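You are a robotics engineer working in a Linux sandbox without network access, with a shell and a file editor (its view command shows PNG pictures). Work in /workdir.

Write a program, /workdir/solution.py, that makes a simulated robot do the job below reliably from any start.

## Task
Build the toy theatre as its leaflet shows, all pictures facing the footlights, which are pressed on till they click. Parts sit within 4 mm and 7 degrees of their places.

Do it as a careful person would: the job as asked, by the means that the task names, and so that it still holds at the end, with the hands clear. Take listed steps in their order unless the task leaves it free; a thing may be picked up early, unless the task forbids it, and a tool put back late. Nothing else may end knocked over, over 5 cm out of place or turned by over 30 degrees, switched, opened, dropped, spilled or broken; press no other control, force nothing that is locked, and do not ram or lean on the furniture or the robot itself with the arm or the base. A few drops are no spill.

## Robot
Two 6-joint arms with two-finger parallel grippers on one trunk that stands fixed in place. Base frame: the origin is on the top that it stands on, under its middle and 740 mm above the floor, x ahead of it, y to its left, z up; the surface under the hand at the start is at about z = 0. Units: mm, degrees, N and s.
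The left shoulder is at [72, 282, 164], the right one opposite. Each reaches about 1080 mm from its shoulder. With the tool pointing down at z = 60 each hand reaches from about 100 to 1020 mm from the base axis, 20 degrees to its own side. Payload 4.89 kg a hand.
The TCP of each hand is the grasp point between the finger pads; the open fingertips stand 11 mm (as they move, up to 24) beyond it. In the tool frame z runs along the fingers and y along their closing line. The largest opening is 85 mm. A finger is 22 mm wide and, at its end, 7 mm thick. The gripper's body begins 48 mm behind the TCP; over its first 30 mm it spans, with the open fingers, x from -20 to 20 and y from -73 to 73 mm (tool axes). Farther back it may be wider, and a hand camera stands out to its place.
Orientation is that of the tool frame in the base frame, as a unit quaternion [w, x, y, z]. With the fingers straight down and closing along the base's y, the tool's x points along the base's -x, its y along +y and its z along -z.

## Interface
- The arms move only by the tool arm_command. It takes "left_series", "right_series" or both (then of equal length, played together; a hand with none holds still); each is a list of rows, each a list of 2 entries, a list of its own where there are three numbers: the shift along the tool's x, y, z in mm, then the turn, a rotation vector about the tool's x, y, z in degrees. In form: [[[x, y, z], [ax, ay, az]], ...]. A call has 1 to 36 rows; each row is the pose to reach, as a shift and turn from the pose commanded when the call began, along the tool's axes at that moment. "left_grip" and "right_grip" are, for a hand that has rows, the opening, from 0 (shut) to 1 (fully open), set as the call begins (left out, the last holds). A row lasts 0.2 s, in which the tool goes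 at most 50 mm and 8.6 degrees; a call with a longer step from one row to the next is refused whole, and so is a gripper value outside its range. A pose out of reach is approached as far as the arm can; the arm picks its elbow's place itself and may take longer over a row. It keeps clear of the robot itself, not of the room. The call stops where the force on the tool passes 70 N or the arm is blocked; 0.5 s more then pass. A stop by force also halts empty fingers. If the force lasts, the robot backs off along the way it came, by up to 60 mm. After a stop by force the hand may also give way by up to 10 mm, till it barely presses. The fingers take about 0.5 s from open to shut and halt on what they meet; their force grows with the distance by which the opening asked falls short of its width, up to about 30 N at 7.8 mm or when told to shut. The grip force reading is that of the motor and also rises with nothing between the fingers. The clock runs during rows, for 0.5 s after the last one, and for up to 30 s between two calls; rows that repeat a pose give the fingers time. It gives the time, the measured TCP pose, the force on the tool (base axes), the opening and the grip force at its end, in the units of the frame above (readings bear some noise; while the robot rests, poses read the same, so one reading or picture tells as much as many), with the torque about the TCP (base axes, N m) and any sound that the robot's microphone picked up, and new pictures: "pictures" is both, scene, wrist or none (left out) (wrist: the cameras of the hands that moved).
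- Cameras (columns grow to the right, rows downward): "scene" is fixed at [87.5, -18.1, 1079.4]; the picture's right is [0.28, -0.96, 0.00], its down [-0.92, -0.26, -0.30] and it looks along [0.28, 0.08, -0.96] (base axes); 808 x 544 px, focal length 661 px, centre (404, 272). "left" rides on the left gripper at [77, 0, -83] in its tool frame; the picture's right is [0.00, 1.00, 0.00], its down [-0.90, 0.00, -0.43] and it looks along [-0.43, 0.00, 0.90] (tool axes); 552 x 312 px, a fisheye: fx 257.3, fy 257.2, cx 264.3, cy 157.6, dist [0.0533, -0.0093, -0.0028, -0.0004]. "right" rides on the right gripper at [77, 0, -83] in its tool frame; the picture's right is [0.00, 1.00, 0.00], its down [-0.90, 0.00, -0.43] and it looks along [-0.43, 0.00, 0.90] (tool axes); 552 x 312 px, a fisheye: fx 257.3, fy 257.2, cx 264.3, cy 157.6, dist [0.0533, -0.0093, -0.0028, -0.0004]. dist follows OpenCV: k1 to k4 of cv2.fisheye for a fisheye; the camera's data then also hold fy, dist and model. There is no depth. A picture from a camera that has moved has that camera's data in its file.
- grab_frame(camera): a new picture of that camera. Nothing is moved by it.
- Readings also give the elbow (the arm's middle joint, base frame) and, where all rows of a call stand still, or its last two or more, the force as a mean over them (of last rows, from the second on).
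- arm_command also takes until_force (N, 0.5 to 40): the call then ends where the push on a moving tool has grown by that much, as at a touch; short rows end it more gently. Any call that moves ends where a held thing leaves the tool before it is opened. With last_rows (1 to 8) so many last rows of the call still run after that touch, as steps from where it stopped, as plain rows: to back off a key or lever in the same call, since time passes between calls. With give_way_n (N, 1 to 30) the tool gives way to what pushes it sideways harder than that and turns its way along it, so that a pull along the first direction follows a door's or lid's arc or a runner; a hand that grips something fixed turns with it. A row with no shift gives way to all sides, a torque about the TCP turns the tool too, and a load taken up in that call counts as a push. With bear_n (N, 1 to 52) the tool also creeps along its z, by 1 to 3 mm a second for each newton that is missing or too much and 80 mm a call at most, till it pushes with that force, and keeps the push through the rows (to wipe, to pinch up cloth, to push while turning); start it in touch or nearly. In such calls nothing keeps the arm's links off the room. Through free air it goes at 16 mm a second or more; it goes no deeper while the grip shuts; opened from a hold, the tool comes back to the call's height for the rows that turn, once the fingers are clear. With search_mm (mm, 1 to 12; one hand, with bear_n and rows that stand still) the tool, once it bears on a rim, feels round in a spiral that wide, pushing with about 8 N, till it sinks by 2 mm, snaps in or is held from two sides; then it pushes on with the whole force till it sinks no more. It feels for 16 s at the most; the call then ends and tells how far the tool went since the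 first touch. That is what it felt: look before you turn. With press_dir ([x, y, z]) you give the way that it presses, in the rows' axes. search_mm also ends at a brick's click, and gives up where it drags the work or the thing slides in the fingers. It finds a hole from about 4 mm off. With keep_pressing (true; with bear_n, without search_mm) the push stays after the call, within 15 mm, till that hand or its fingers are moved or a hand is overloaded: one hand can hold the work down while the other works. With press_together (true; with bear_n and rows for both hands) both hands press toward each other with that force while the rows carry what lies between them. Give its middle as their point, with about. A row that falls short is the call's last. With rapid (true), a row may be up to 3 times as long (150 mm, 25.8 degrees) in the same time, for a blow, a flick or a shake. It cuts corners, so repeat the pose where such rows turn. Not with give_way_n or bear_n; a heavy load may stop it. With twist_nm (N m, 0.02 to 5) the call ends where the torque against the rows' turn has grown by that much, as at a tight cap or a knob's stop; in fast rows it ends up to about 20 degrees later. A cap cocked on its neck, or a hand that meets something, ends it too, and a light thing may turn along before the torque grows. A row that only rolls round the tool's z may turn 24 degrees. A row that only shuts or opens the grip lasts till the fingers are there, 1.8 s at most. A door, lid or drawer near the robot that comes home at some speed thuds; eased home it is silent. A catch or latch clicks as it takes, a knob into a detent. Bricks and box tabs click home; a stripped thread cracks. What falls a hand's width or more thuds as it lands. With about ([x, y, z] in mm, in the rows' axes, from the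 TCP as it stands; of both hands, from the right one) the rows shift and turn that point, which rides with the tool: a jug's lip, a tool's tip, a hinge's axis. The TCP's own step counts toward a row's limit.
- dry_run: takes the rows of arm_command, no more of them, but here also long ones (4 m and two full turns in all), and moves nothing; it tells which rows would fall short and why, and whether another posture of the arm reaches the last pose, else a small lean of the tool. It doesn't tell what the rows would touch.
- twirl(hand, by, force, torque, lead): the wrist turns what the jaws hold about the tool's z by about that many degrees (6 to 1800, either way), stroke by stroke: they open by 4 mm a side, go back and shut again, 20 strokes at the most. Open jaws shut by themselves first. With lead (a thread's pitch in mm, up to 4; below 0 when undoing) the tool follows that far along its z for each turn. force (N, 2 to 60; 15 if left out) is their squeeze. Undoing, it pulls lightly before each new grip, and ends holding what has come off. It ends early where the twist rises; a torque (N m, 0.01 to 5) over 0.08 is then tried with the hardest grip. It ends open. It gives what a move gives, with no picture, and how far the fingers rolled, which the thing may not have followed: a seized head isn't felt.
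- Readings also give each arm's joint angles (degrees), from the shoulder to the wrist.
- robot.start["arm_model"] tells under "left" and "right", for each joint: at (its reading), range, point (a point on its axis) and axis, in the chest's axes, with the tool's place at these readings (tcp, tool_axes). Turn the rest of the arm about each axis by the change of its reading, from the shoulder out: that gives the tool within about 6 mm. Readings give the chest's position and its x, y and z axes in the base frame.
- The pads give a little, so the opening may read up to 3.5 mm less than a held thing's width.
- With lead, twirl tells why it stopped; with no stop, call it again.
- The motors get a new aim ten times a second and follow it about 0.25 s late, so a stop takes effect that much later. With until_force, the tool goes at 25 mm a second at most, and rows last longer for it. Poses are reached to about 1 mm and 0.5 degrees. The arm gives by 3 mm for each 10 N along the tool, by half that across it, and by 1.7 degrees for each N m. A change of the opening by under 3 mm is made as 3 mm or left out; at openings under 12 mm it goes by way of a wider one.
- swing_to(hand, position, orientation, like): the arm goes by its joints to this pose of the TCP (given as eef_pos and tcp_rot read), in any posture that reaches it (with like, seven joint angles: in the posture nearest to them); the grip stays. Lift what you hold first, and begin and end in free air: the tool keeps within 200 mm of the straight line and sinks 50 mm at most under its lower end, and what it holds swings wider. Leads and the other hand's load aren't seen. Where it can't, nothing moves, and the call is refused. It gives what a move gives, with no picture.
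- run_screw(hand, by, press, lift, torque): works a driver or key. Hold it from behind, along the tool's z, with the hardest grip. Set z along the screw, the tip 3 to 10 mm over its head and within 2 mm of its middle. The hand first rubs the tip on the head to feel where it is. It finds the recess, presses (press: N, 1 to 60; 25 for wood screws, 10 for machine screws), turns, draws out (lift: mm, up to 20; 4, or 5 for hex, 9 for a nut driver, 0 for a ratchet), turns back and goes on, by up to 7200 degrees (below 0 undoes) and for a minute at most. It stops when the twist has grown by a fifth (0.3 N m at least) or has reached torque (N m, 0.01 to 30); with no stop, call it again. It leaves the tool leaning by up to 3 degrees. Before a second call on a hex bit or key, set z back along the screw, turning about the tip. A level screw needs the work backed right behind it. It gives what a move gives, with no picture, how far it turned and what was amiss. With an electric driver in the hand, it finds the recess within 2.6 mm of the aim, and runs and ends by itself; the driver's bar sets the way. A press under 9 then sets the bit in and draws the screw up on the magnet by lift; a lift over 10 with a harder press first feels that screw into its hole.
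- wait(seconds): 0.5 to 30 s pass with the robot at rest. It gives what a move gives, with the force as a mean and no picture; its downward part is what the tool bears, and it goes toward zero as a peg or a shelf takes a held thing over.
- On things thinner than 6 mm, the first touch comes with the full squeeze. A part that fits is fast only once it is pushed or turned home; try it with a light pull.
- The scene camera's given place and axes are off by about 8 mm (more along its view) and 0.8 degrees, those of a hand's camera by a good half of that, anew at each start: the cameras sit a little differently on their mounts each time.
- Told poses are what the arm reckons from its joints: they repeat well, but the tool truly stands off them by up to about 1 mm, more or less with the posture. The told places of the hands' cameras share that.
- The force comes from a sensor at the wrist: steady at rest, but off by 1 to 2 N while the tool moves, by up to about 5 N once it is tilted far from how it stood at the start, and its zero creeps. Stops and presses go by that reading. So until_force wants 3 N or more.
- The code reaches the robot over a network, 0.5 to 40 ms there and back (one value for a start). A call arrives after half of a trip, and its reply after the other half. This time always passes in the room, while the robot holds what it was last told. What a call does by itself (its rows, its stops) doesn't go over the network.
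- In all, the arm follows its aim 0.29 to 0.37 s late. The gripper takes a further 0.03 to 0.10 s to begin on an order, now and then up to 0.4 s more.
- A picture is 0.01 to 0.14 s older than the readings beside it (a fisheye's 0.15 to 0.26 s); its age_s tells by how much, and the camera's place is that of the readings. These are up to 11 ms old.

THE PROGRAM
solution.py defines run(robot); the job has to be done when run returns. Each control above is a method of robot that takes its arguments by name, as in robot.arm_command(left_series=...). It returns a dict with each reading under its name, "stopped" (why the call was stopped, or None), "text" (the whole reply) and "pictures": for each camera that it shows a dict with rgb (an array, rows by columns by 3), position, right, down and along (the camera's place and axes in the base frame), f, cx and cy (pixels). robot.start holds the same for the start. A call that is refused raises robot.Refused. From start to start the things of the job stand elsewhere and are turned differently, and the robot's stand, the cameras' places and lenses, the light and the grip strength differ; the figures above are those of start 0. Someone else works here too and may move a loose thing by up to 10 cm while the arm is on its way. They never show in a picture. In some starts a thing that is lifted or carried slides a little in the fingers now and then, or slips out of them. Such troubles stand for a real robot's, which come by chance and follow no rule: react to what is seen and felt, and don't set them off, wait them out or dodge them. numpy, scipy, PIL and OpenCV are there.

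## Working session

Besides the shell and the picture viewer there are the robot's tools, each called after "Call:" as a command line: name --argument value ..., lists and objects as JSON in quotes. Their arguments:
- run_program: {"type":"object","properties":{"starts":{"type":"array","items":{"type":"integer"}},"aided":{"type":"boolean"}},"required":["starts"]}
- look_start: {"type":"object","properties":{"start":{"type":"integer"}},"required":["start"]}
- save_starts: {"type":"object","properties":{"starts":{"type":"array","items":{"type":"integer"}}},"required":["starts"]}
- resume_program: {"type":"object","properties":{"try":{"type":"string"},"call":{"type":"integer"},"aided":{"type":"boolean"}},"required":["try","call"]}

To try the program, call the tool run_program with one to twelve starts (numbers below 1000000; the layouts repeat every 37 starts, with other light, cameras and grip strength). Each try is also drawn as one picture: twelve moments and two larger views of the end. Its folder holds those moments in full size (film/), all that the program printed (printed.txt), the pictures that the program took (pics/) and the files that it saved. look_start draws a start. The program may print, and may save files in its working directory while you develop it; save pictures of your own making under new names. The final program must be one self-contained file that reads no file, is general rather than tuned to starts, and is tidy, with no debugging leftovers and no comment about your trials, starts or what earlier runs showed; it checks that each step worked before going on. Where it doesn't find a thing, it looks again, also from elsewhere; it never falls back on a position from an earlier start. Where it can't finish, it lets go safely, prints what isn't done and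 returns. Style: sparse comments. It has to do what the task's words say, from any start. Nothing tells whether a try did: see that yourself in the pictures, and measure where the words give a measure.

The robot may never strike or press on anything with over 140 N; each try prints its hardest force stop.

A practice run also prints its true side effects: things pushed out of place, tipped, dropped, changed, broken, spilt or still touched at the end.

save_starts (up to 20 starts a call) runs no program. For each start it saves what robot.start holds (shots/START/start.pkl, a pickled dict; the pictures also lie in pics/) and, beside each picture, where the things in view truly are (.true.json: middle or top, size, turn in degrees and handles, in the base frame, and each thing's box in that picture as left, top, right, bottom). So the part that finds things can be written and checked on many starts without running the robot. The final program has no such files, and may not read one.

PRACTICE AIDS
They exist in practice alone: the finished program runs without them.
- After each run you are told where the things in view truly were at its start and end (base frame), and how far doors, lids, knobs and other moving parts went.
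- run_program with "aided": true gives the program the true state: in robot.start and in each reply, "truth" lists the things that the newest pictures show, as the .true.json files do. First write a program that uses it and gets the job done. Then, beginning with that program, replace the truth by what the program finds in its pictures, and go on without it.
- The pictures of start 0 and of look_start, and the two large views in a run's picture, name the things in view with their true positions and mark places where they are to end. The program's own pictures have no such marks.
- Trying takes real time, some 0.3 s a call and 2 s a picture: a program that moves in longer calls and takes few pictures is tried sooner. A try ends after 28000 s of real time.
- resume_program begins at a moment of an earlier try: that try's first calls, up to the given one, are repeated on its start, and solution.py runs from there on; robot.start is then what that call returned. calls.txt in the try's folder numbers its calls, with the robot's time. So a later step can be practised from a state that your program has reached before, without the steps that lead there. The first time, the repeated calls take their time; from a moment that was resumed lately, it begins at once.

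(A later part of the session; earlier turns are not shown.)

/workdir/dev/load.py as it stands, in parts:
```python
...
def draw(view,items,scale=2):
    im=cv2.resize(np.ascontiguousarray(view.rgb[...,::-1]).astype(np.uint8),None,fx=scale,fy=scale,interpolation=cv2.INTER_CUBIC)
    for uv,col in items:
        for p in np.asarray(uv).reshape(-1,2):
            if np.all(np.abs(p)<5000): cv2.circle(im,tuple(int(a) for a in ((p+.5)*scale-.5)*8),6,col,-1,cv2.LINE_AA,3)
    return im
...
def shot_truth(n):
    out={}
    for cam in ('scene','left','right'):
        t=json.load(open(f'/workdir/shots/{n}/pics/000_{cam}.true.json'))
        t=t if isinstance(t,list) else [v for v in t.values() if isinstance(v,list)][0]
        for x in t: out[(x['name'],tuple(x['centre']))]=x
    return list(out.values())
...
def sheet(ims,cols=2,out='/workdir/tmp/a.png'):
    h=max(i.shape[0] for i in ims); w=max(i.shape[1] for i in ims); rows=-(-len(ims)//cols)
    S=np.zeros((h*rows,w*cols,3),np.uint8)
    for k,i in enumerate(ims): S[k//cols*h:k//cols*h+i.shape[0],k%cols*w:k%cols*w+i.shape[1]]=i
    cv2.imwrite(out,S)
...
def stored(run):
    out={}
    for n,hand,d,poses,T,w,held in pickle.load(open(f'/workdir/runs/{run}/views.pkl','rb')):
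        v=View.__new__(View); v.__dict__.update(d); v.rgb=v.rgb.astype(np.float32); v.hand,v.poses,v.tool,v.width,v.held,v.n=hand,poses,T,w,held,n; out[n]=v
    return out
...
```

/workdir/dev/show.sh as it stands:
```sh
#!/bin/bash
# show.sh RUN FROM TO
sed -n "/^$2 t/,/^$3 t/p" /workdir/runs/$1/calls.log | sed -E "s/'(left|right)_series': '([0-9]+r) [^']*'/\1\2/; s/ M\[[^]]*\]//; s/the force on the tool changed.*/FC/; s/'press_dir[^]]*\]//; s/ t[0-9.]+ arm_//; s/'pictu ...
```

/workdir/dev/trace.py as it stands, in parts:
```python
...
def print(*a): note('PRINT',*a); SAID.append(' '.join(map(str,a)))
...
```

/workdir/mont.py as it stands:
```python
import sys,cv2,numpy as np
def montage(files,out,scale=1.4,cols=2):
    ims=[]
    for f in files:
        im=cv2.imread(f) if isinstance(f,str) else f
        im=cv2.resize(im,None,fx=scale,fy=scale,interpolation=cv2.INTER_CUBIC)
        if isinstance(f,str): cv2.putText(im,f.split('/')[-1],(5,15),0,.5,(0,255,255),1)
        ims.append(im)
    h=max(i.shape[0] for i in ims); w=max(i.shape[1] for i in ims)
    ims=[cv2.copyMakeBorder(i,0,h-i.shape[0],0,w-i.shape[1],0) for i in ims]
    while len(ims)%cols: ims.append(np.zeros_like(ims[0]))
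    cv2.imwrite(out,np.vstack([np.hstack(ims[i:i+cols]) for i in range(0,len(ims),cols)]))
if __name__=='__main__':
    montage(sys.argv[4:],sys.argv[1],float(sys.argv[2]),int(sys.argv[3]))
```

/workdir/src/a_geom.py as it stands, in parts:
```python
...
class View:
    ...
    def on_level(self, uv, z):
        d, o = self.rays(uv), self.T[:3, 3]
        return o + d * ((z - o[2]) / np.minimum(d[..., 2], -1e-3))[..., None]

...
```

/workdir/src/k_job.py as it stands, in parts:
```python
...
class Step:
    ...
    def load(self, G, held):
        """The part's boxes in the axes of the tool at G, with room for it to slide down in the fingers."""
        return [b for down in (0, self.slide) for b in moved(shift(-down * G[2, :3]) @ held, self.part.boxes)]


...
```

```bash
cd /workdir; python dev/sum.py 020
```

```text
3 894s/365: fo1@23: D*4 R 22 2 0 0 | fo2@53: x 22 5 2 0 0 | hills@161: 48 25 24 24 48 36 0 | sky@219: RELOC-panels 48 13 5 0 | p1@243: 48 13 2 2 2 48 15 13 13 13 S -2 | fi1@306: R 25 0 | fi2@335: R 25 -1 [The theatre is built.]
8 863s/365: fo1@23: R 22 6 1 0 0 | waves@72: 48 15 7 4 4 48 17 11 3 0 | whale@99: RELOC-figures 48 11 0 0 | light@157: 48 15 9 4 4 48 17 11 2 0 | p2@270: 48 13 11 10 2 0 | fi1@308: x [the fingers meet something on the way do] 26 0 | fi2@335: R 25 -1 [The theatre is built.]
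10 530s/222: fo2@40: R 22 1 0 0 | fir t@186: 48 4 4 48 17 0 | sky@209: LOST@219 [it has slipped out of the left hand] [it is no longer in its rack]!!!! [it is no longer in its rack. ]
11 248s/97: fo1@23: R 22 5 1 0 0 | fo2@55: D*3 R 22 2 0 1 | waves@85: LOST@93 [it has slipped out of the left hand] [it is no longer in its rack]!!!! [it is no longer in its rack. ]
12 235s/88: fo1@23: R 22 2 1 1 | fo2@55: R 22 2 1 1 | waves@87: [no hand can take it from its rack]!!!!! [no hand can take it from its rack. ]
14 1501s/471: fo1@23: D*12 R 22 6 2 1 1 | fo2@55: 22 5 1 0 0 | waves@73: 48 2 2 48 15 0 | fir t@195: 48 3 3 48 16 0 | fi2@301: x x x x x x x x x x x x x x x x x x x x x x x x x x x x x x x x x x x x x x x x x x x x x x x x x x x x x x x | CRASH
16 790s/330: fo1@23: D*6 R 22 5 1 0 0 | whale@87: 48 11 11 11 11 48 24 0 | house@129: 48 5 5 48 18 0 | light@153: 48 4 4 48 17 11 0 0 | fi2@314: 25 -1 [The theatre is built.]
19 262s/99: fo1@23: R R 22 1 0 0 | waves@87: LOST@95 [it has slipped out of the left hand] [it is no longer in its rack]!!!! [it is no longer in its rack. ]
20 517s/179: fo1@23: R 22 2 0 0 | boat@104: 47 21 21 21 48 RELOC-stage <thud> [the stage cannot be found again] RELOC-stage! RELOC-stage! RELOC-stage! RELOC-stage! RELOC-stage! [the stage cannot be found again. ] R
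22 790s/322: fo1@23: x 22 2 1 1 | whale@76: 48 4 4 48 17 0 | sky@194: 48 17 17 17 48 30 0 | heade@250: 53 17 14 9 53 17 0 | fi1@277: R 25 -1 | fi2@305: 25 -1 [The theatre is built.]
```

```bash
cd /workdir && dev/show.sh 020_start10 214 221 190; dev/show.sh 020_start11 88 95 190; dev/show.sh 020_start19 91 96 190; grep -h "left the tool" runs/0*/calls.log | cut -c1-60,150-420 | head -20
```

```text
214 {left1r} -> [501.3, 278.4, 170.9] w16.8 F-0.1 
215 {left1r} -> [501.8, 279.6, 170.6] w16.8 F0.0 
216 {left12r, uf8} -> [501.6, 279.5, 110.8] w16.8 F-0.3 
217 {left1r} -> [501.6, 279.6, 110.9] w16.8 F-0.1 
218 {left4r, g0.0} -> [501.2, 279.5, 110.9] w2.7 F0.1 
219 {left6r} -> [500.9, 279.7, 164.1] w0.0 F-0.7  the held thing left the tool; the commanded pose is now the measured one
# PRINT sky: it has slipped out of the left hand
# > back_off
220 {left3r, uf12} -> [500.6, 279.7, 209.3] w0.0 F-0.7 
# PRINT sky: it is no longer in its rack
# > back_off
221 {left3r, uf12} -> [500.3, 279.8, 254.5] w0.0 F-0.3 
88 {left16r, uf10, P} -> [291.6, 279.1, 89.0] w16.0 F-0.1 
# refit . panels => 0.89
# > take left waves waves T(290.9,278.9,49.5|y89.9 t180)
89 {left1r} -> [291.6, 279.1, 89.0] w16.0 F0.0 
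90 {left8r, uf8} -> [290.9, 278.9, 49.2] w16.0 F0.6 
91 {left1r} -> [290.9, 278.9, 49.2] w16.0 F0.2 
92 {left4r, g0.0} -> [290.9, 278.9, 49.2] w2.7 F0.1 
93 {left6r} -> [290.9, 278.9, 101.6] w0.0 F-0.6  the held thing left the tool; the commanded pose is now the measured one
# PRINT waves: it has slipped out of the left hand
# > back_off
94 {left3r, uf12} -> [291.1, 278.7, 146.5] w0.0 F-0.9 
# PRINT waves: it is no longer in its rack
# > back_off
95 {left3r, uf12} -> [290.6, 278.8, 191.6] w0.0 F-0.7 
91 {left1r} -> [291.1, 279.9, 89.7] w15.9 F-0.1 
92 {left8r, uf8} -> [291.1, 280.0, 49.8] w15.9 F0.1 
93 {left1r} -> [291.2, 280.0, 49.9] w15.9 F0.1 
94 {left4r, g0.0} -> [291.1, 280.0, 49.9] w2.7 F0.6 
95 {left6r} -> [290.7, 279.6, 102.8] w0.0 F0.0  the held thing left the tool; the commanded pose is now the measured one
# PRINT waves: it has slipped out of the left hand
# > back_off
96 {left4r, uf12} -> [290.7, 279.7, 148.3] w0.0 F-0.6 
63 t169.2 arm_ {'left_series': '22r [207.3, 91.2, -178.4, 71topped in row 9 (left hand): the held thing left the tool; the commanded pose is now the measured one
351 t822.2 arm_ {'left_series': '5r [0.0, 0.0, -36.0, 0.0, 0n row 5 (left hand): the held thing left the tool; the commanded pose is now the measured one
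219 t521.5 arm_ {'left_series': '6r [0.0, -0.0, -53.0, 0.0,  in row 6 (left hand): the held thing left the tool; the commanded pose is now the measured one
93 t236.8 arm_ {'left_series': '6r [-0.0, -0.0, -53.0, 0.0, d in row 6 (left hand): the held thing left the tool; the commanded pose is now the measured one
95 t251.3 arm_ {'left_series': '6r [-0.0, 0.0, -53.0, 0.0, 0 row 6 (left hand): the held thing left the tool; the commanded pose is now the measured one
```

```bash
cd /workdir && dev/show.sh 020_start20 104 140 190
```

```text
104 {right6r, P} -> [301.4, 19.3, 107.9] w13.9 F0.5 head pan, tilt: [-0.3, 62.2]
# refit . stage => 0.99
# refine 1v T(301.1,19.2,7.0|y2.7 t0) => [T(301.0,19.1,7.0|y3.2 t0) 0.67]
# confirm right whale => True
# PRINT whale: in place
# SNAP boat at call 104
105 {right13r, g0.18, P} -> [394.8, -295.9, 177.2] w16.7 F0.7 head pan, tilt: [-0.3, 62.2]
# refit . figures => 0.82
106 {right1r} -> [394.8, -295.9, 177.2] w16.7 F0.6 head pan, tilt: [-0.3, 62.2]
107 {right13r, uf10, P} -> [395.9, -295.7, 122.0] w16.7 F1.1 head pan, tilt: [-0.3, 62.2]
# refit . figures => 0.76
# > take right boat boat T(395.5,-295.6,58.0|y-97.6 t180)
108 {right1r} -> [396.0, -295.7, 122.0] w16.7 F0.5 head pan, tilt: [-0.3, 62.2]
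109 {right13r, uf8} -> [395.8, -295.8, 58.4] w16.7 F1.0 head pan, tilt: [-0.3, 62.2]
110 {right1r} -> [395.7, -295.8, 58.4] w16.7 F0.9 head pan, tilt: [-0.3, 62.2]
111 {right4r, g0.0} -> [395.7, -295.8, 58.3] w2.7 F1.4 head pan, tilt: [-0.3, 62.2]
112 {right6r} -> [395.5, -295.3, 111.4] w3.1 F0.2 head pan, tilt: [-0.3, 62.2]
# > insert right boat
113 {right14r, P} -> [337.6, 84.7, 148.8] w3.1 F0.4 head pan, tilt: [-0.3, 62.2]
# refit . stage => 1.00
114 {right2r} -> [297.2, 84.7, 148.6] w3.1 F0.9 head pan, tilt: [-0.3, 62.2]
115 {right11r, uf10, P} -> [298.6, 84.4, 103.6] w3.1 F0.5 head pan, tilt: [-0.3, 62.2]
#    err [0.2, -0.1, 47.3, -0.0, 0.1, 0.0]
# refit . stage => 0.97
116 {right1r} -> [298.7, 84.3, 101.7] w3.1 F0.8 head pan, tilt: [-0.3, 62.2]
117 {right25r, uf4} -> [298.7, 84.6, 77.3] w2.7 F1.6 head pan, tilt: [-0.3, 62.2] ;  FC
#    err [0.5, 0.2, 21.0, 0.2, 0.2, 0.0]
118 {right18r, , 'bear_n': 4} -> [298.4, 84.4, 77.3] w3.1 F4.0 head pan, tilt: [-0.3, 62.2]
#    err [0.2, -0.4, 21.0, -0.2, 0.2, -0.1]
119 {right13r, uf5} -> [298.5, 84.4, 77.3] w2.7 F1.7 head pan, tilt: [-0.3, 62.2] ;  FC
#    err [0.3, -0.4, 21.0, -0.2, 0.2, -0.1]
120 {right5r} -> [298.1, 84.6, 104.0] w2.7 F-5.2 head pan, tilt: [-0.3, 62.2]
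121 {right3r, uf10, P} -> [298.0, 84.9, 104.6] w2.7 F-4.4 head pan, tilt: [-0.3, 62.2]
#    err [-0.0, 0.1, 48.3, -0.2, -0.0, 0.0]
# refit . stage => 0.08
# > relocate right stage
122 {right5r} -> [297.6, 84.2, 270.7] w3.1 F-5.5 head pan, tilt: [-0.3, 62.2]
123 {right15r, P} -> [302.4, 45.3, 293.0] w2.7 F0.3 head pan, tilt: [-0.3, 62.2] ; heard: thud
# match => [T(387.0,85.0,0.0|y-5.4 t0) 0.33]
# settle 1v T(387.0,85.0,0.0|y-5.4 t0) => [T(397.5,97.5,0.0|y-0.3 t0) 0.61]
# refit . stage => 0.46
# settle 1v T(330.5,45.1,0.0|y3.6 t0) => [T(338.0,39.3,0.0|y15.4 t0) 0.13]
# refit . stage => 0.10
124 {right8r, P} -> [309.4, 27.5, 293.0] w3.1 F0.7 head pan, tilt: [-0.3, 62.2]
# match => [T(391.0,93.0,0.0|y3.6 t0) 0.43]
# settle 1v T(391.0,93.0,0.0|y3.6 t0) => [T(397.5,100.4,0.0|y0.1 t0) 0.56]
# refit . stage => 0.48
# settle 1v T(330.5,45.1,0.0|y3.6 t0) => [T(332.6,27.9,0.0|y7.6 t0) 0.11]
# refit . stage => 0.07
125 {right13r, P} -> [308.9, 62.4, 292.8] w3.1 F0.9 head pan, tilt: [-0.3, 62.2]
# match => [T(395.0,89.0,0.0|y3.6 t0) 0.48]
# settle 1v T(395.0,89.0,0.0|y3.6 t0) => [T(397.3,72.8,0.0|y-0.0 t0) 0.24]
# refit . stage => 0.18
# settle 1v T(330.5,45.1,0.0|y3.6 t0) => [T(326.1,61.9,0.0|y-2.2 t0) 0.10]
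# refit . stage => 0.07
126 {right19r, P} -> [330.3, 17.6, 292.5] w3.1 F0.4 head pan, tilt: [-0.3, 62.2]
# match => [T(427.0,73.0,0.0|y-2.4 t0) 0.53]
# settle 1v T(427.0,73.0,0.0|y-2.4 t0) => [T(445.0,76.1,0.0|y-0.1 t0) 0.19]
# refit . stage => 0.17
# settle 1v T(330.5,45.1,0.0|y3.6 t0) => [T(328.7,26.3,0.0|y7.2 t0) 0.08]
# refit . stage => 0.07
127 {right21r} -> [330.0, 66.0, 290.0] w2.7 F1.1 head pan, tilt: [-0.3, 62.2]
128 {right5r, P} -> [330.0, 72.5, 292.9] w2.7 F0.7 head pan, tilt: [-0.3, 62.2]
# match => [T(427.0,73.0,0.0|y-2.4 t0) 0.52]
# settle 1v T(427.0,73.0,0.0|y-2.4 t0) => [T(444.5,72.0,0.0|y-0.0 t0) 0.25]
# refit . stage => 0.21
# settle 1v T(330.5,45.1,0.0|y3.6 t0) => [T(325.8,45.1,0.0|y8.6 t0) 0.11]
# refit . stage => 0.09
# PRINT boat: the stage cannot be found again
# > back_off
# > insert right boat
129 {right21r} -> [338.3, 82.9, 167.9] w3.1 F1.0 head pan, tilt: [-0.3, 62.2]
130 {right5r, P} -> [338.2, 83.3, 150.0] w3.1 F0.8 head pan, tilt: [-0.3, 62.2]
# refit . stage => 0.06
# > relocate right stage
131 {right3r} -> [338.0, 83.0, 270.6] w3.1 F-0.1 head pan, tilt: [-0.3, 62.2]
132 {right15r, P} -> [302.6, 44.5, 293.1] w2.7 F0.3 head pan, tilt: [-0.3, 62.2]
# match => [T(387.0,85.0,0.0|y-7.1 t0) 0.33]
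# settle 1v T(387.0,85.0,0.0|y-7.1 t0) => [T(397.6,98.5,0.0|y-0.4 t0) 0.56]
# refit . stage => 0.40
# settle 1v T(330.1,44.8,0.0|y4.9 t0) => [T(336.0,32.2,0.0|y13.6 t0) 0.13]
# refit . stage => 0.08
133 {right8r, P} -> [308.8, 27.4, 292.7] w3.1 F0.6 head pan, tilt: [-0.3, 62.2]
# match => [T(395.0,93.0,0.0|y-1.1 t0) 0.44]
# settle 1v T(395.0,93.0,0.0|y-1.1 t0) => [T(397.5,99.0,0.0|y-0.0 t0) 0.55]
# refit . stage => 0.45
# settle 1v T(330.1,44.8,0.0|y4.9 t0) => [T(325.6,47.4,0.0|y-3.2 t0) 0.10]
# refit . stage => 0.10
134 {right13r, P} -> [308.9, 62.5, 292.8] w3.1 F1.2 head pan, tilt: [-0.3, 62.2]
# match => [T(395.0,81.0,0.0|y1.9 t0) 0.48]
# settle 1v T(395.0,81.0,0.0|y1.9 t0) => [T(397.3,98.1,0.0|y-0.4 t0) 0.25]
# refit . stage => 0.14
# settle 1v T(330.1,44.8,0.0|y4.9 t0) => [T(337.8,46.2,0.0|y17.3 t0) 0.13]
# refit . stage => 0.12
135 {right19r, P} -> [330.3, 17.0, 292.9] w3.1 F0.3 head pan, tilt: [-0.3, 62.2]
# match => [T(427.0,77.0,0.0|y-4.1 t0) 0.53]
# settle 1v T(427.0,77.0,0.0|y-4.1 t0) => [T(426.4,91.9,0.0|y-1.2 t0) 0.25]
# refit . stage => 0.18
# settle 1v T(330.1,44.8,0.0|y4.9 t0) => [T(331.9,27.1,0.0|y7.9 t0) 0.11]
# refit . stage => 0.09
136 {right21r} -> [330.7, 66.3, 290.0] w2.7 F1.1 head pan, tilt: [-0.3, 62.2]
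137 {right5r, P} -> [330.1, 71.7, 293.4] w2.7 F0.7 head pan, tilt: [-0.3, 62.2]
# match => [T(427.0,77.0,0.0|y-4.1 t0) 0.52]
# settle 1v T(427.0,77.0,0.0|y-4.1 t0) => [T(444.5,72.1,0.0|y0.0 t0) 0.24]
# refit . stage => 0.20
# settle 1v T(330.1,44.8,0.0|y4.9 t0) => [T(325.7,45.9,0.0|y7.9 t0) 0.11]
# refit . stage => 0.08
# PRINT boat: the stage cannot be found again
# > back_off
# > insert right boat
138 {right21r} -> [337.5, 82.3, 167.4] w3.1 F0.6 head pan, tilt: [-0.3, 62.2]
139 {right5r, P} -> [336.8, 82.2, 149.5] w3.1 F1.4 head pan, tilt: [-0.3, 62.2]
# refit . stage => 0.05
# > relocate right stage
140 {right4r} -> [336.7, 81.7, 270.2] w3.1 F0.6 head pan, tilt: [-0.3, 62.2]
```

```bash
cd /workdir && python - <<'E'
exec(open('/workdir/dev/load.py').read())
for n in range(37):
    t=shot_truth(n); print(n,[ (x['name'][:2],*[round(c) for c in x['centre']]) for x in t if x['name'] in('finial','footlight')])
E
grep -E "fit_knob|PRINT|^# find|LOST|leads" runs/020_start14/calls.log | cut -c1-150 | awk '/finial 1: in place/{f=1} f' | grep -v leads | cut -c1-90 | head -60; grep -m3 leads runs/020_start14/calls.log
```

```text
0 [('fi', 263, 430, 25), ('fi', 159, 480, 16), ('fo', 314, 254, 9)]
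1 [('fi', 196, 348, 16), ('fi', 262, 462, 25), ('fo', 441, 510, 8)]
2 [('fi', 508, 62, 16), ('fi', 240, 244, 8), ('fo', 577, 377, 9)]
3 [('fi', 203, 356, 16), ('fi', 222, 475, 16), ('fo', 154, 324, 9)]
4 [('fi', 466, 211, 8), ('fi', 185, 473, 16), ('fo', 180, 183, 9)]
5 [('fi', 449, 474, 16), ('fi', 298, 415, 25), ('fo', 346, 468, 9)]
6 [('fi', 482, 518, 16), ('fi', 194, 386, 16), ('fo', 279, 468, 18)]
7 [('fi', 183, 334, 16), ('fo', 384, 167, 8), ('fo', 76, 120, 9)]
8 [('fi', 212, 255, 16), ('fi', 521, 110, 16), ('fo', 319, 524, 8)]
9 [('fi', 258, 274, 25), ('fi', 480, 465, 8), ('fo', 168, 313, 9)]
10 [('fi', 217, 362, 16), ('fi', 485, 128, 16), ('fo', 414, 494, 18)]
11 [('fi', 421, 485, 25), ('fo', 180, 406, 9)]
12 [('fi', 262, 271, 25), ('fo', 154, 230, 9), ('fo', 208, 289, 9)]
13 [('fi', 58, 147, 16), ('fi', 427, 488, 25), ('fo', 135, 313, 9)]
14 [('fi', 306, 408, 25), ('fo', 201, 410, 9), ('fo', 425, 492, 18)]
15 [('fi', 463, 620, 16), ('fi', 501, 243, 16), ('fo', 224, 369, 8)]
16 [('fi', 184, 166, 16), ('fi', 261, 246, 25), ('fo', 135, 295, 9)]
17 [('fi', 218, 298, 16), ('fi', 654, 462, 17), ('fo', 193, 410, 9)]
18 [('fi', 501, 512, 16), ('fi', 159, 490, 25), ('fo', 137, 306, 9)]
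19 [('fi', 197, 200, 16), ('fi', 187, 324, 16), ('fo', 243, 341, 8)]
20 [('fi', 344, 492, 25), ('fi', 137, 305, 16), ('fo', 195, 328, 9)]
21 [('fi', 150, 304, 16), ('fi', 406, 594, 25), ('fo', 193, 159, 9)]
22 [('fi', 529, 483, 25), ('fi', 218, 389, 16), ('fo', 301, 482, 18)]
23 [('fi', 198, 357, 16), ('fi', 263, 371, 25), ('fo', 153, 144, 9)]
24 [('fi', 500, 134, 16), ('fi', 269, 487, 25), ('fo', 259, 429, 18)]
25 [('fi', 202, 278, 16), ('fi', 399, 491, 25), ('fo', 265, 344, 18)]
26 [('fi', 149, 174, 16), ('fi', 579, 424, 8), ('fo', 133, 300, 9)]
27 [('fi', 210, 354, 25), ('fi', 432, 96, 16), ('fo', 283, 385, 18)]
28 [('fi', 122, 244, 16), ('fi', 360, 444, 25), ('fo', 221, 463, 9)]
29 [('fi', 424, 624, 16), ('fi', 216, 547, 25), ('fo', 214, 411, 18)]
30 [('fi', 321, 383, 25), ('fi', 443, 511, 16), ('fo', 189, 375, 9)]
31 [('fi', 475, 488, 25), ('fi', 329, 478, 25), ('fo', 142, 200, 9)]
32 [('fi', 395, 205, 25), ('fi', 328, 496, 25), ('fo', 184, 346, 9)]
33 [('fi', 240, 322, 8), ('fi', 573, 466, 16), ('fo', 245, 223, 8)]
34 [('fi', 455, 485, 25), ('fi', 497, 167, 16), ('fo', 328, 470, 18)]
35 [('fi', 279, 382, 25), ('fi', 487, 31, 16), ('fo', 210, 434, 9)]
36 [('fi', 476, 615, 8), ('fi', 287, 534, 25), ('fo', 195, 223, 9)]
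# PRINT finial 1: in place
# fit_knob 2v finial [ 464.  -126.    24.5] => [T(450.2,-136.7,16.5|y-0.4 t86) 0.32 0.02]
# fit_knob 2v finial [ 402.  -534.    15.5] => [T(435.1,-532.4,8.7|y49.0 t91) 0.51 0.10]
# fit_knob 2v finial [ 404.  -596.    15.5] => [T(427.7,-597.2,7.9|y-158.0 t88) 0.40 0.07]
# fit_knob 2v finial [ 564.  -470.    15.5] => [T(554.6,-487.5,9.0|y-113.5 t92) 0.41 0.01]
# fit_knob 2v finial [ 600.  -488.    15.5] => [T(577.7,-482.6,7.1|y-22.2 t84) 0.38 0.01]
# fit_knob 2v finial [ 484.  -404.    24.5] => [T(455.8,-397.9,17.1|y0.1 t89) 0.27 0.01]
# fit_knob 2v finial [488.  356.   24.5] => [T(476.9,339.6,17.7|y-158.5 t91) 0.31 0.07]
# fit_knob 2v finial [284.  354.   24.5] => [T(304.6,346.8,16.9|y180.0 t88) 0.25 0.05]
# fit_knob 2v finial [538.  578.   15.5] => [T(564.4,579.7,7.7|y179.9 t87) 0.24 0.05]
# fit_knob 2v finial [364.  360.   24.5] => [T(363.8,355.9,9.1|y0.0 t1) 0.16 0.03]
# fit_knob 2v finial [414.  360.   24.5] => [T(433.0,341.1,16.9|y157.5 t88) 0.25 0.04]
# fit_knob 3v finial [418.56 346.65  24.5 ] => [T(430.0,325.5,15.9|y112.8 t84) 0.26 0.05]
# fit_knob 2v finial [420.  578.   15.5] => [T(422.3,580.6,0.1|y0.0 t2) 0.17 0.00]
# fit_knob 2v finial [524.  590.   15.5] => [T(528.7,595.2,0.0|y0.0 t1) 0.15 0.00]
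# fit_knob 2v finial [ 420.  -126.    24.5] => [T(411.0,-146.0,16.4|y45.2 t86) 0.30 0.01]
# fit_knob 2v finial [ 476.  -388.    24.5] => [T(459.2,-396.8,23.2|y-0.0 t5) 0.23 0.01]
# fit_knob 2v finial [ 482.  -476.    15.5] => [T(510.9,-467.4,7.4|y-112.0 t86) 0.41 0.04]
# fit_knob 2v finial [ 442.  -512.    15.5] => [T(465.0,-531.0,8.7|y-23.8 t91) 0.36 0.05]
# fit_knob 2v finial [302.  358.   24.5] => [T(316.9,343.1,16.5|y157.8 t87) 0.23 0.01]
# fit_knob 2v finial [ 390.  -360.    38.5] => [T(387.8,-389.9,23.2|y-0.1 t4) 0.30 0.10]
# fit_knob 2v finial [ 458.  -400.    38.5] => [T(457.4,-390.4,30.2|y-90.6 t86) 0.33 0.04]
# fit_knob 2v finial [ 428.  -412.    38.5] => [T(447.4,-396.0,31.0|y-112.7 t88) 0.22 0.02
# fit_knob 2v finial [394.  -74.   35.5] => [T(377.9,-66.1,28.0|y22.6 t88) 0.31 0.05]
# fit_knob 2v finial [ 410.  -380.    38.5] => [T(390.7,-393.5,23.0|y0.0 t3) 0.20 0.03]
# fit_knob 2v finial [ 416.  -532.    15.5] => [T(418.7,-549.5,7.9|y45.0 t88) 0.43 0.00]
# fit_knob 2v finial [ 390.  -382.    38.5] => [T(388.0,-393.5,23.0|y0.1 t4) 0.25 0.10]
# fit_knob 2v finial [590.  592.   15.5] => [T(610.9,585.1,7.8|y179.5 t87) 0.23 0.00]
# fit_knob 2v finial [336.  374.   24.5] => [T(323.2,343.1,16.8|y22.5 t88) 0.25 0.01]
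# fit_knob 2v finial [310.  368.   24.5] => [T(293.6,342.9,16.5|y22.2 t87) 0.23 0.02]
# fit_knob 2v finial [ 548.  -466.    15.5] => [T(556.6,-484.9,8.2|y159.7 t89) 0.39 0.00]
# fit_knob 2v finial [ 594.  -514.    15.5] => [T(601.3,-505.2,7.8|y-157.3 t87) 0.36 0.02]
# fit_knob 2v finial [516.  346.   24.5] => [T(512.6,344.6,16.4|y179.8 t86) 0.27 0.00]
# fit_knob 2v finial [ 508.  -466.    15.5] => [T(505.4,-478.6,8.1|y22.6 t89) 0.27 0.03]
# fit_knob 2v finial [ 458.  -508.    15.5] => [T(448.0,-533.2,7.8|y46.0 t87) 0.34 0.02]
# fit_knob 2v finial [ 402.  -402.    38.5] => [T(388.4,-388.8,30.1|y-91.5 t86) 0.32 0.04]
# fit_knob 2v finial [492.  592.   15.5] => [T(491.5,594.6,0.0|y-0.0 t1) 0.15 0.04]
# fit_knob 2v finial [570.  594.   15.5] => [T(579.1,609.0,6.8|y-90.3 t84) 0.26 0.05]
# fit_knob 2v finial [618.  592.   15.5] => [T(628.8,585.5,8.7|y-0.9 t90) 0.22 0.03]
# fit_knob 2v finial [370.  374.   24.5] => [T(358.5,354.3,17.3|y-20.5 t89) 0.23 0.01]
# fit_knob 2v finial [510.  592.   15.5] => [T(520.2,581.3,8.4|y91.0 t89) 0.20 0.01]
# fit_knob 2v finial [ 498.  -438.    24.5] => [T(533.2,-473.7,8.3|y149.4 t90) 0.44 0.10]
# fit_knob 2v finial [ 382.  -430.    24.5] => [T(386.8,-392.5,30.0|y-90.4 t83) 0.33 0.05]
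# fit_knob 2v finial [ 368.  -236.    24.5] => [T(368.0,-239.6,9.0|y-0.0 t2) 0.20 0.06]
# fit_knob 2v finial [ 460.  -414.    38.5] => [T(457.1,-391.3,30.8|y-89.9 t88) 0.29 0.03]
# fit_knob 2v finial [290.  254.   38.5] => [T(282.0,240.5,31.2|y90.7 t89) 0.29 0.02]
# fit_knob 2v finial [362.  116.   35.5] => [T(338.9,70.7,27.7|y90.0 t87) 0.27 0.04]
# fit_knob 2v finial [ 490.  -172.    24.5] => [T(466.7,-178.9,17.1|y45.1 t89) 0.24 0.02]
# fit_knob 2v finial [ 402.  -552.    15.5] => [T(434.4,-532.2,9.3|y48.2 t93) 0.49 0.13]
# fit_knob 2v finial [ 380.  -412.    38.5] => [T(389.3,-395.8,23.0|y-0.0 t2) 0.21 0.00]
# fit_knob 3v finial [ 389.15 -396.25   38.5 ] => [T(388.9,-395.3,23.2|y-0.0 t3) 0.22 0.06
# fit_knob 4v finial [ 388.92 -396.     38.5 ] => [T(390.0,-396.2,23.0|y-0.0 t1) 0.20 0.05
# fit_knob 2v finial [ 436.  -376.    38.5] => [T(448.6,-371.4,30.7|y-89.9 t87) 0.22 0.01]
# fit_knob 2v finial [ 508.  -512.    15.5] => [T(497.9,-523.0,7.8|y45.0 t88) 0.30 0.01]
# fit_knob 2v finial [ 518.  -560.    15.5] => [T(508.6,-549.0,7.7|y-45.0 t87) 0.28 0.01]
# fit_knob 2v finial [ 386.  -398.    38.5] => [T(394.6,-396.0,16.0|y179.5 t85) 0.28 0.03]
# leads fo:(198,410)0.64,(422,492)0.60,(612,444)0.46,(560,240)0.32,(78,498)0.24,(612,392)0.16,(650,266)0.14 fi:(306,408)0.75,(456,-370)0.12 he:(343,-275)0.54
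# leads fo:(612,444)0.46,(560,240)0.32,(78,498)0.24,(612,392)0.16,(650,266)0.14,(604,348)0.14 fi:(456,-370)0.12 he:
# leads fo:(612,444)0.46,(560,240)0.32,(78,498)0.24,(612,392)0.16,(650,266)0.14,(604,348)0.14 fi:(456,-370)0.12,(464,-126)0.23,(486,246)0.12 he:
```

View /workdir/shots/14/pics/000_scene.png

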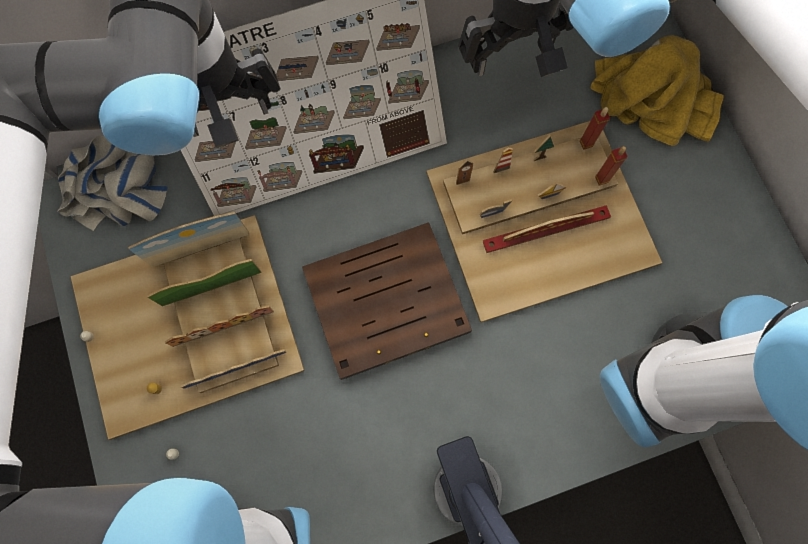

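```bash
cd /workdir && rm -f tmp/a.png; python - <<'E'
exec(open('/workdir/dev/load.py').read())
V=stored('020_start14'); print(list(V)[:12])
sheet([draw(V[n],[],1.5) for n in (6,7,8,9,10,3)],2)
E
ls runs/020_start14 runs/020_start14/film
```

```text
[3, 4, 6, 7, 8, 9, 10, 12, 13, 14, 15, 18]
runs/020_start14:
calls.log
calls.txt
film
film.png
pics
printed.txt
snaps.pkl
solution.py
views.pkl

runs/020_start14/film:
00_0s.png
01_55s.png
02_100s.png
03_162s.png
04_230s.png
05_366s.png
06_503s.png
07_738s.png
08_864s.png
09_1069s.png
10_1252s.png
11_1501s.png
```

View /workdir/tmp/a.png

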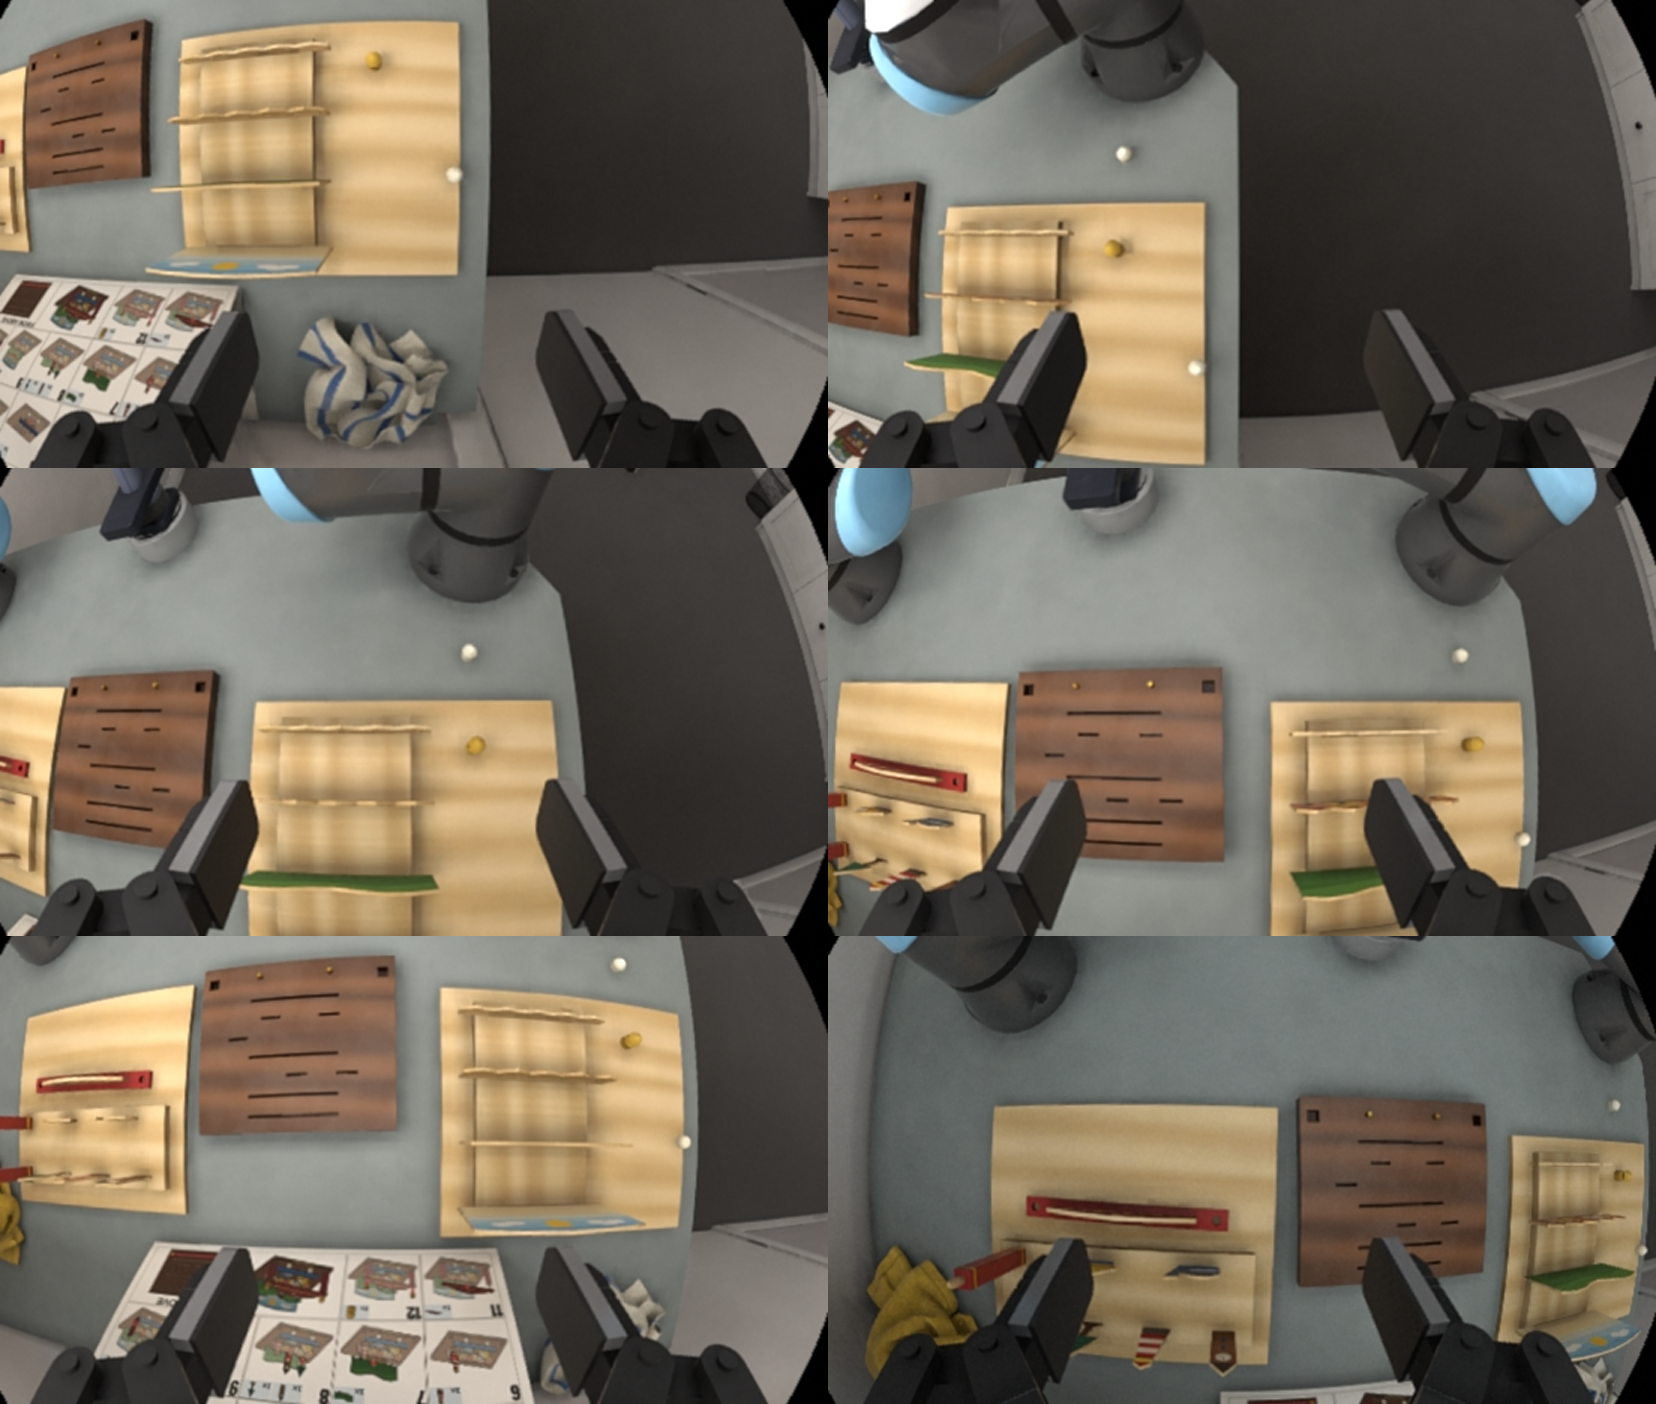

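View /workdir/runs/020_start14/film.png

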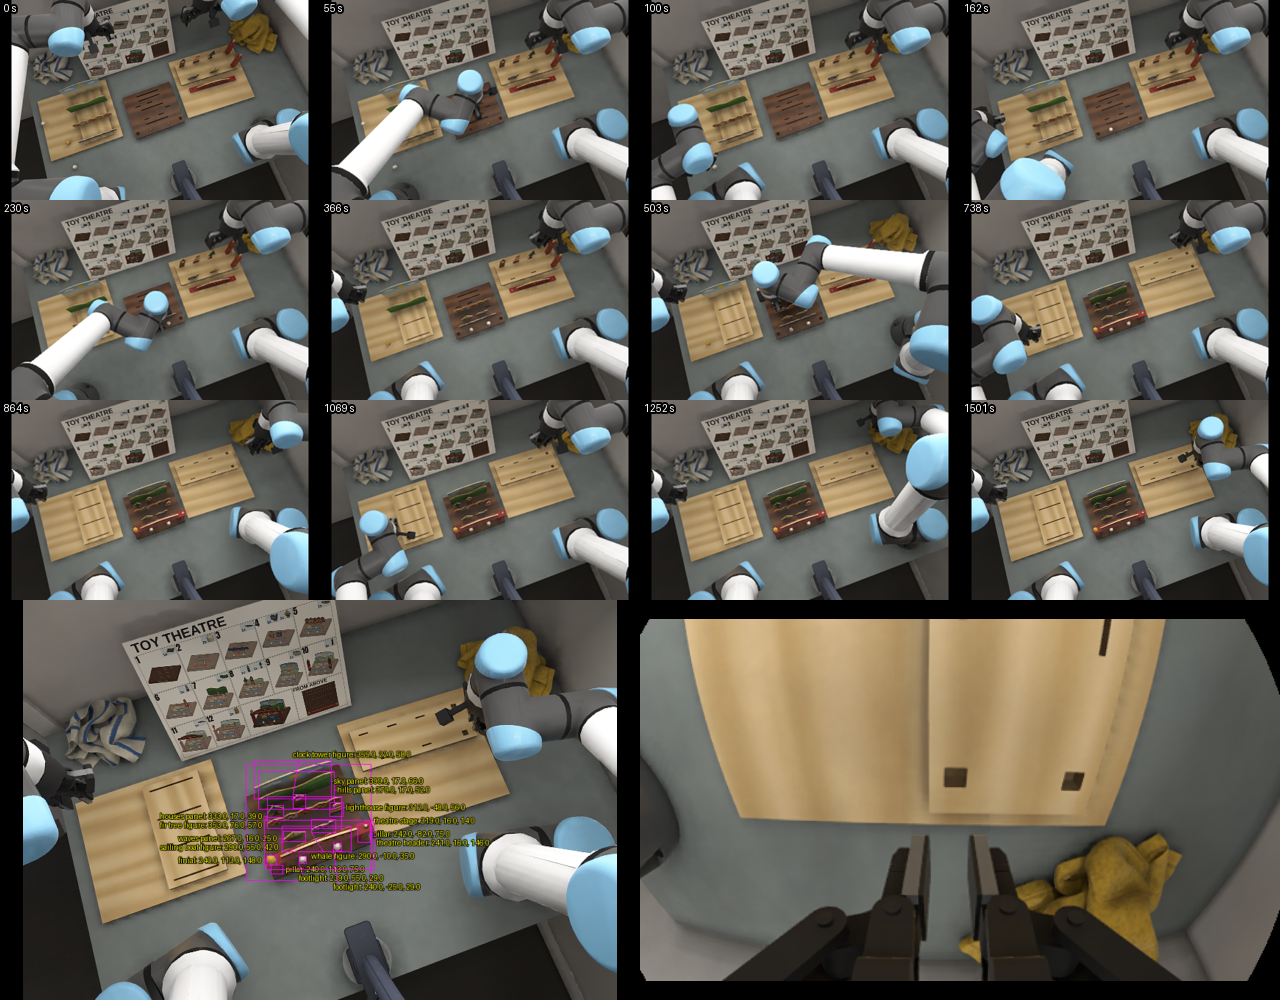

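```bash
cd /workdir && rm -f tmp/a.png; python - <<'E'
exec(open('/workdir/dev/load.py').read())
V=stored('020_start14')
for n,v in V.items():
    if n>300 and v.hand=='left' and v.tool[2,3]>130: 
        C=v.T; p=v.on_level(v.c,0); print(n,C[:3,3].round(),p[:2].round(),end=' | ')
E
```

```text
301 [237. 184. 285.] [239.  52.] | 302 [215. 338. 291.] [291. 338.] | 303 [311. 241. 291.] [386. 241.] | 304 [312. 466. 291.] [387. 466.] | 305 [ 73. 242. 292.] [147. 242.] | 306 [311.  16. 291.] [385.  16.] | 307 [550. 242. 292.] [624. 241.] | 308 [ 73.  17. 291.] [147.  17.] | 313 [549. 466. 291.] [624. 467.] | 314 [549.  17. 291.] [625.  16.] | 334 [292. 551. 215.] [292. 341.] | 341 [388. 454. 214.] [387. 245.] | 342 [387. 679. 214.] [387. 469.] | 351 [150.  29. 214.] [149. 239.] | 353 [149. 679. 214.] [149. 468.] | 359 [387. 229. 214.] [387.  20.] | 370 [626. 454. 213.] [627. 245.] | 371 [149. 229. 214.] [149.  21.] | 372 [627. 678. 214.] [626. 469.] | 376 [ 476. -134.  213.] [623.  13.] | 390 [230. -74. 199.] [425. -74.] | 392 [556. -74. 199.] [361. -74.] | 
```

```bash
cd /workdir && rm -f tmp/a.png; python - <<'E'
exec(open('/workdir/dev/load.py').read())
V=stored('020_start14')
sheet([draw(V[n],[],1.6) for n in (307,313,370,372,353,376)],2)
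E
```

```text
(no output)
```

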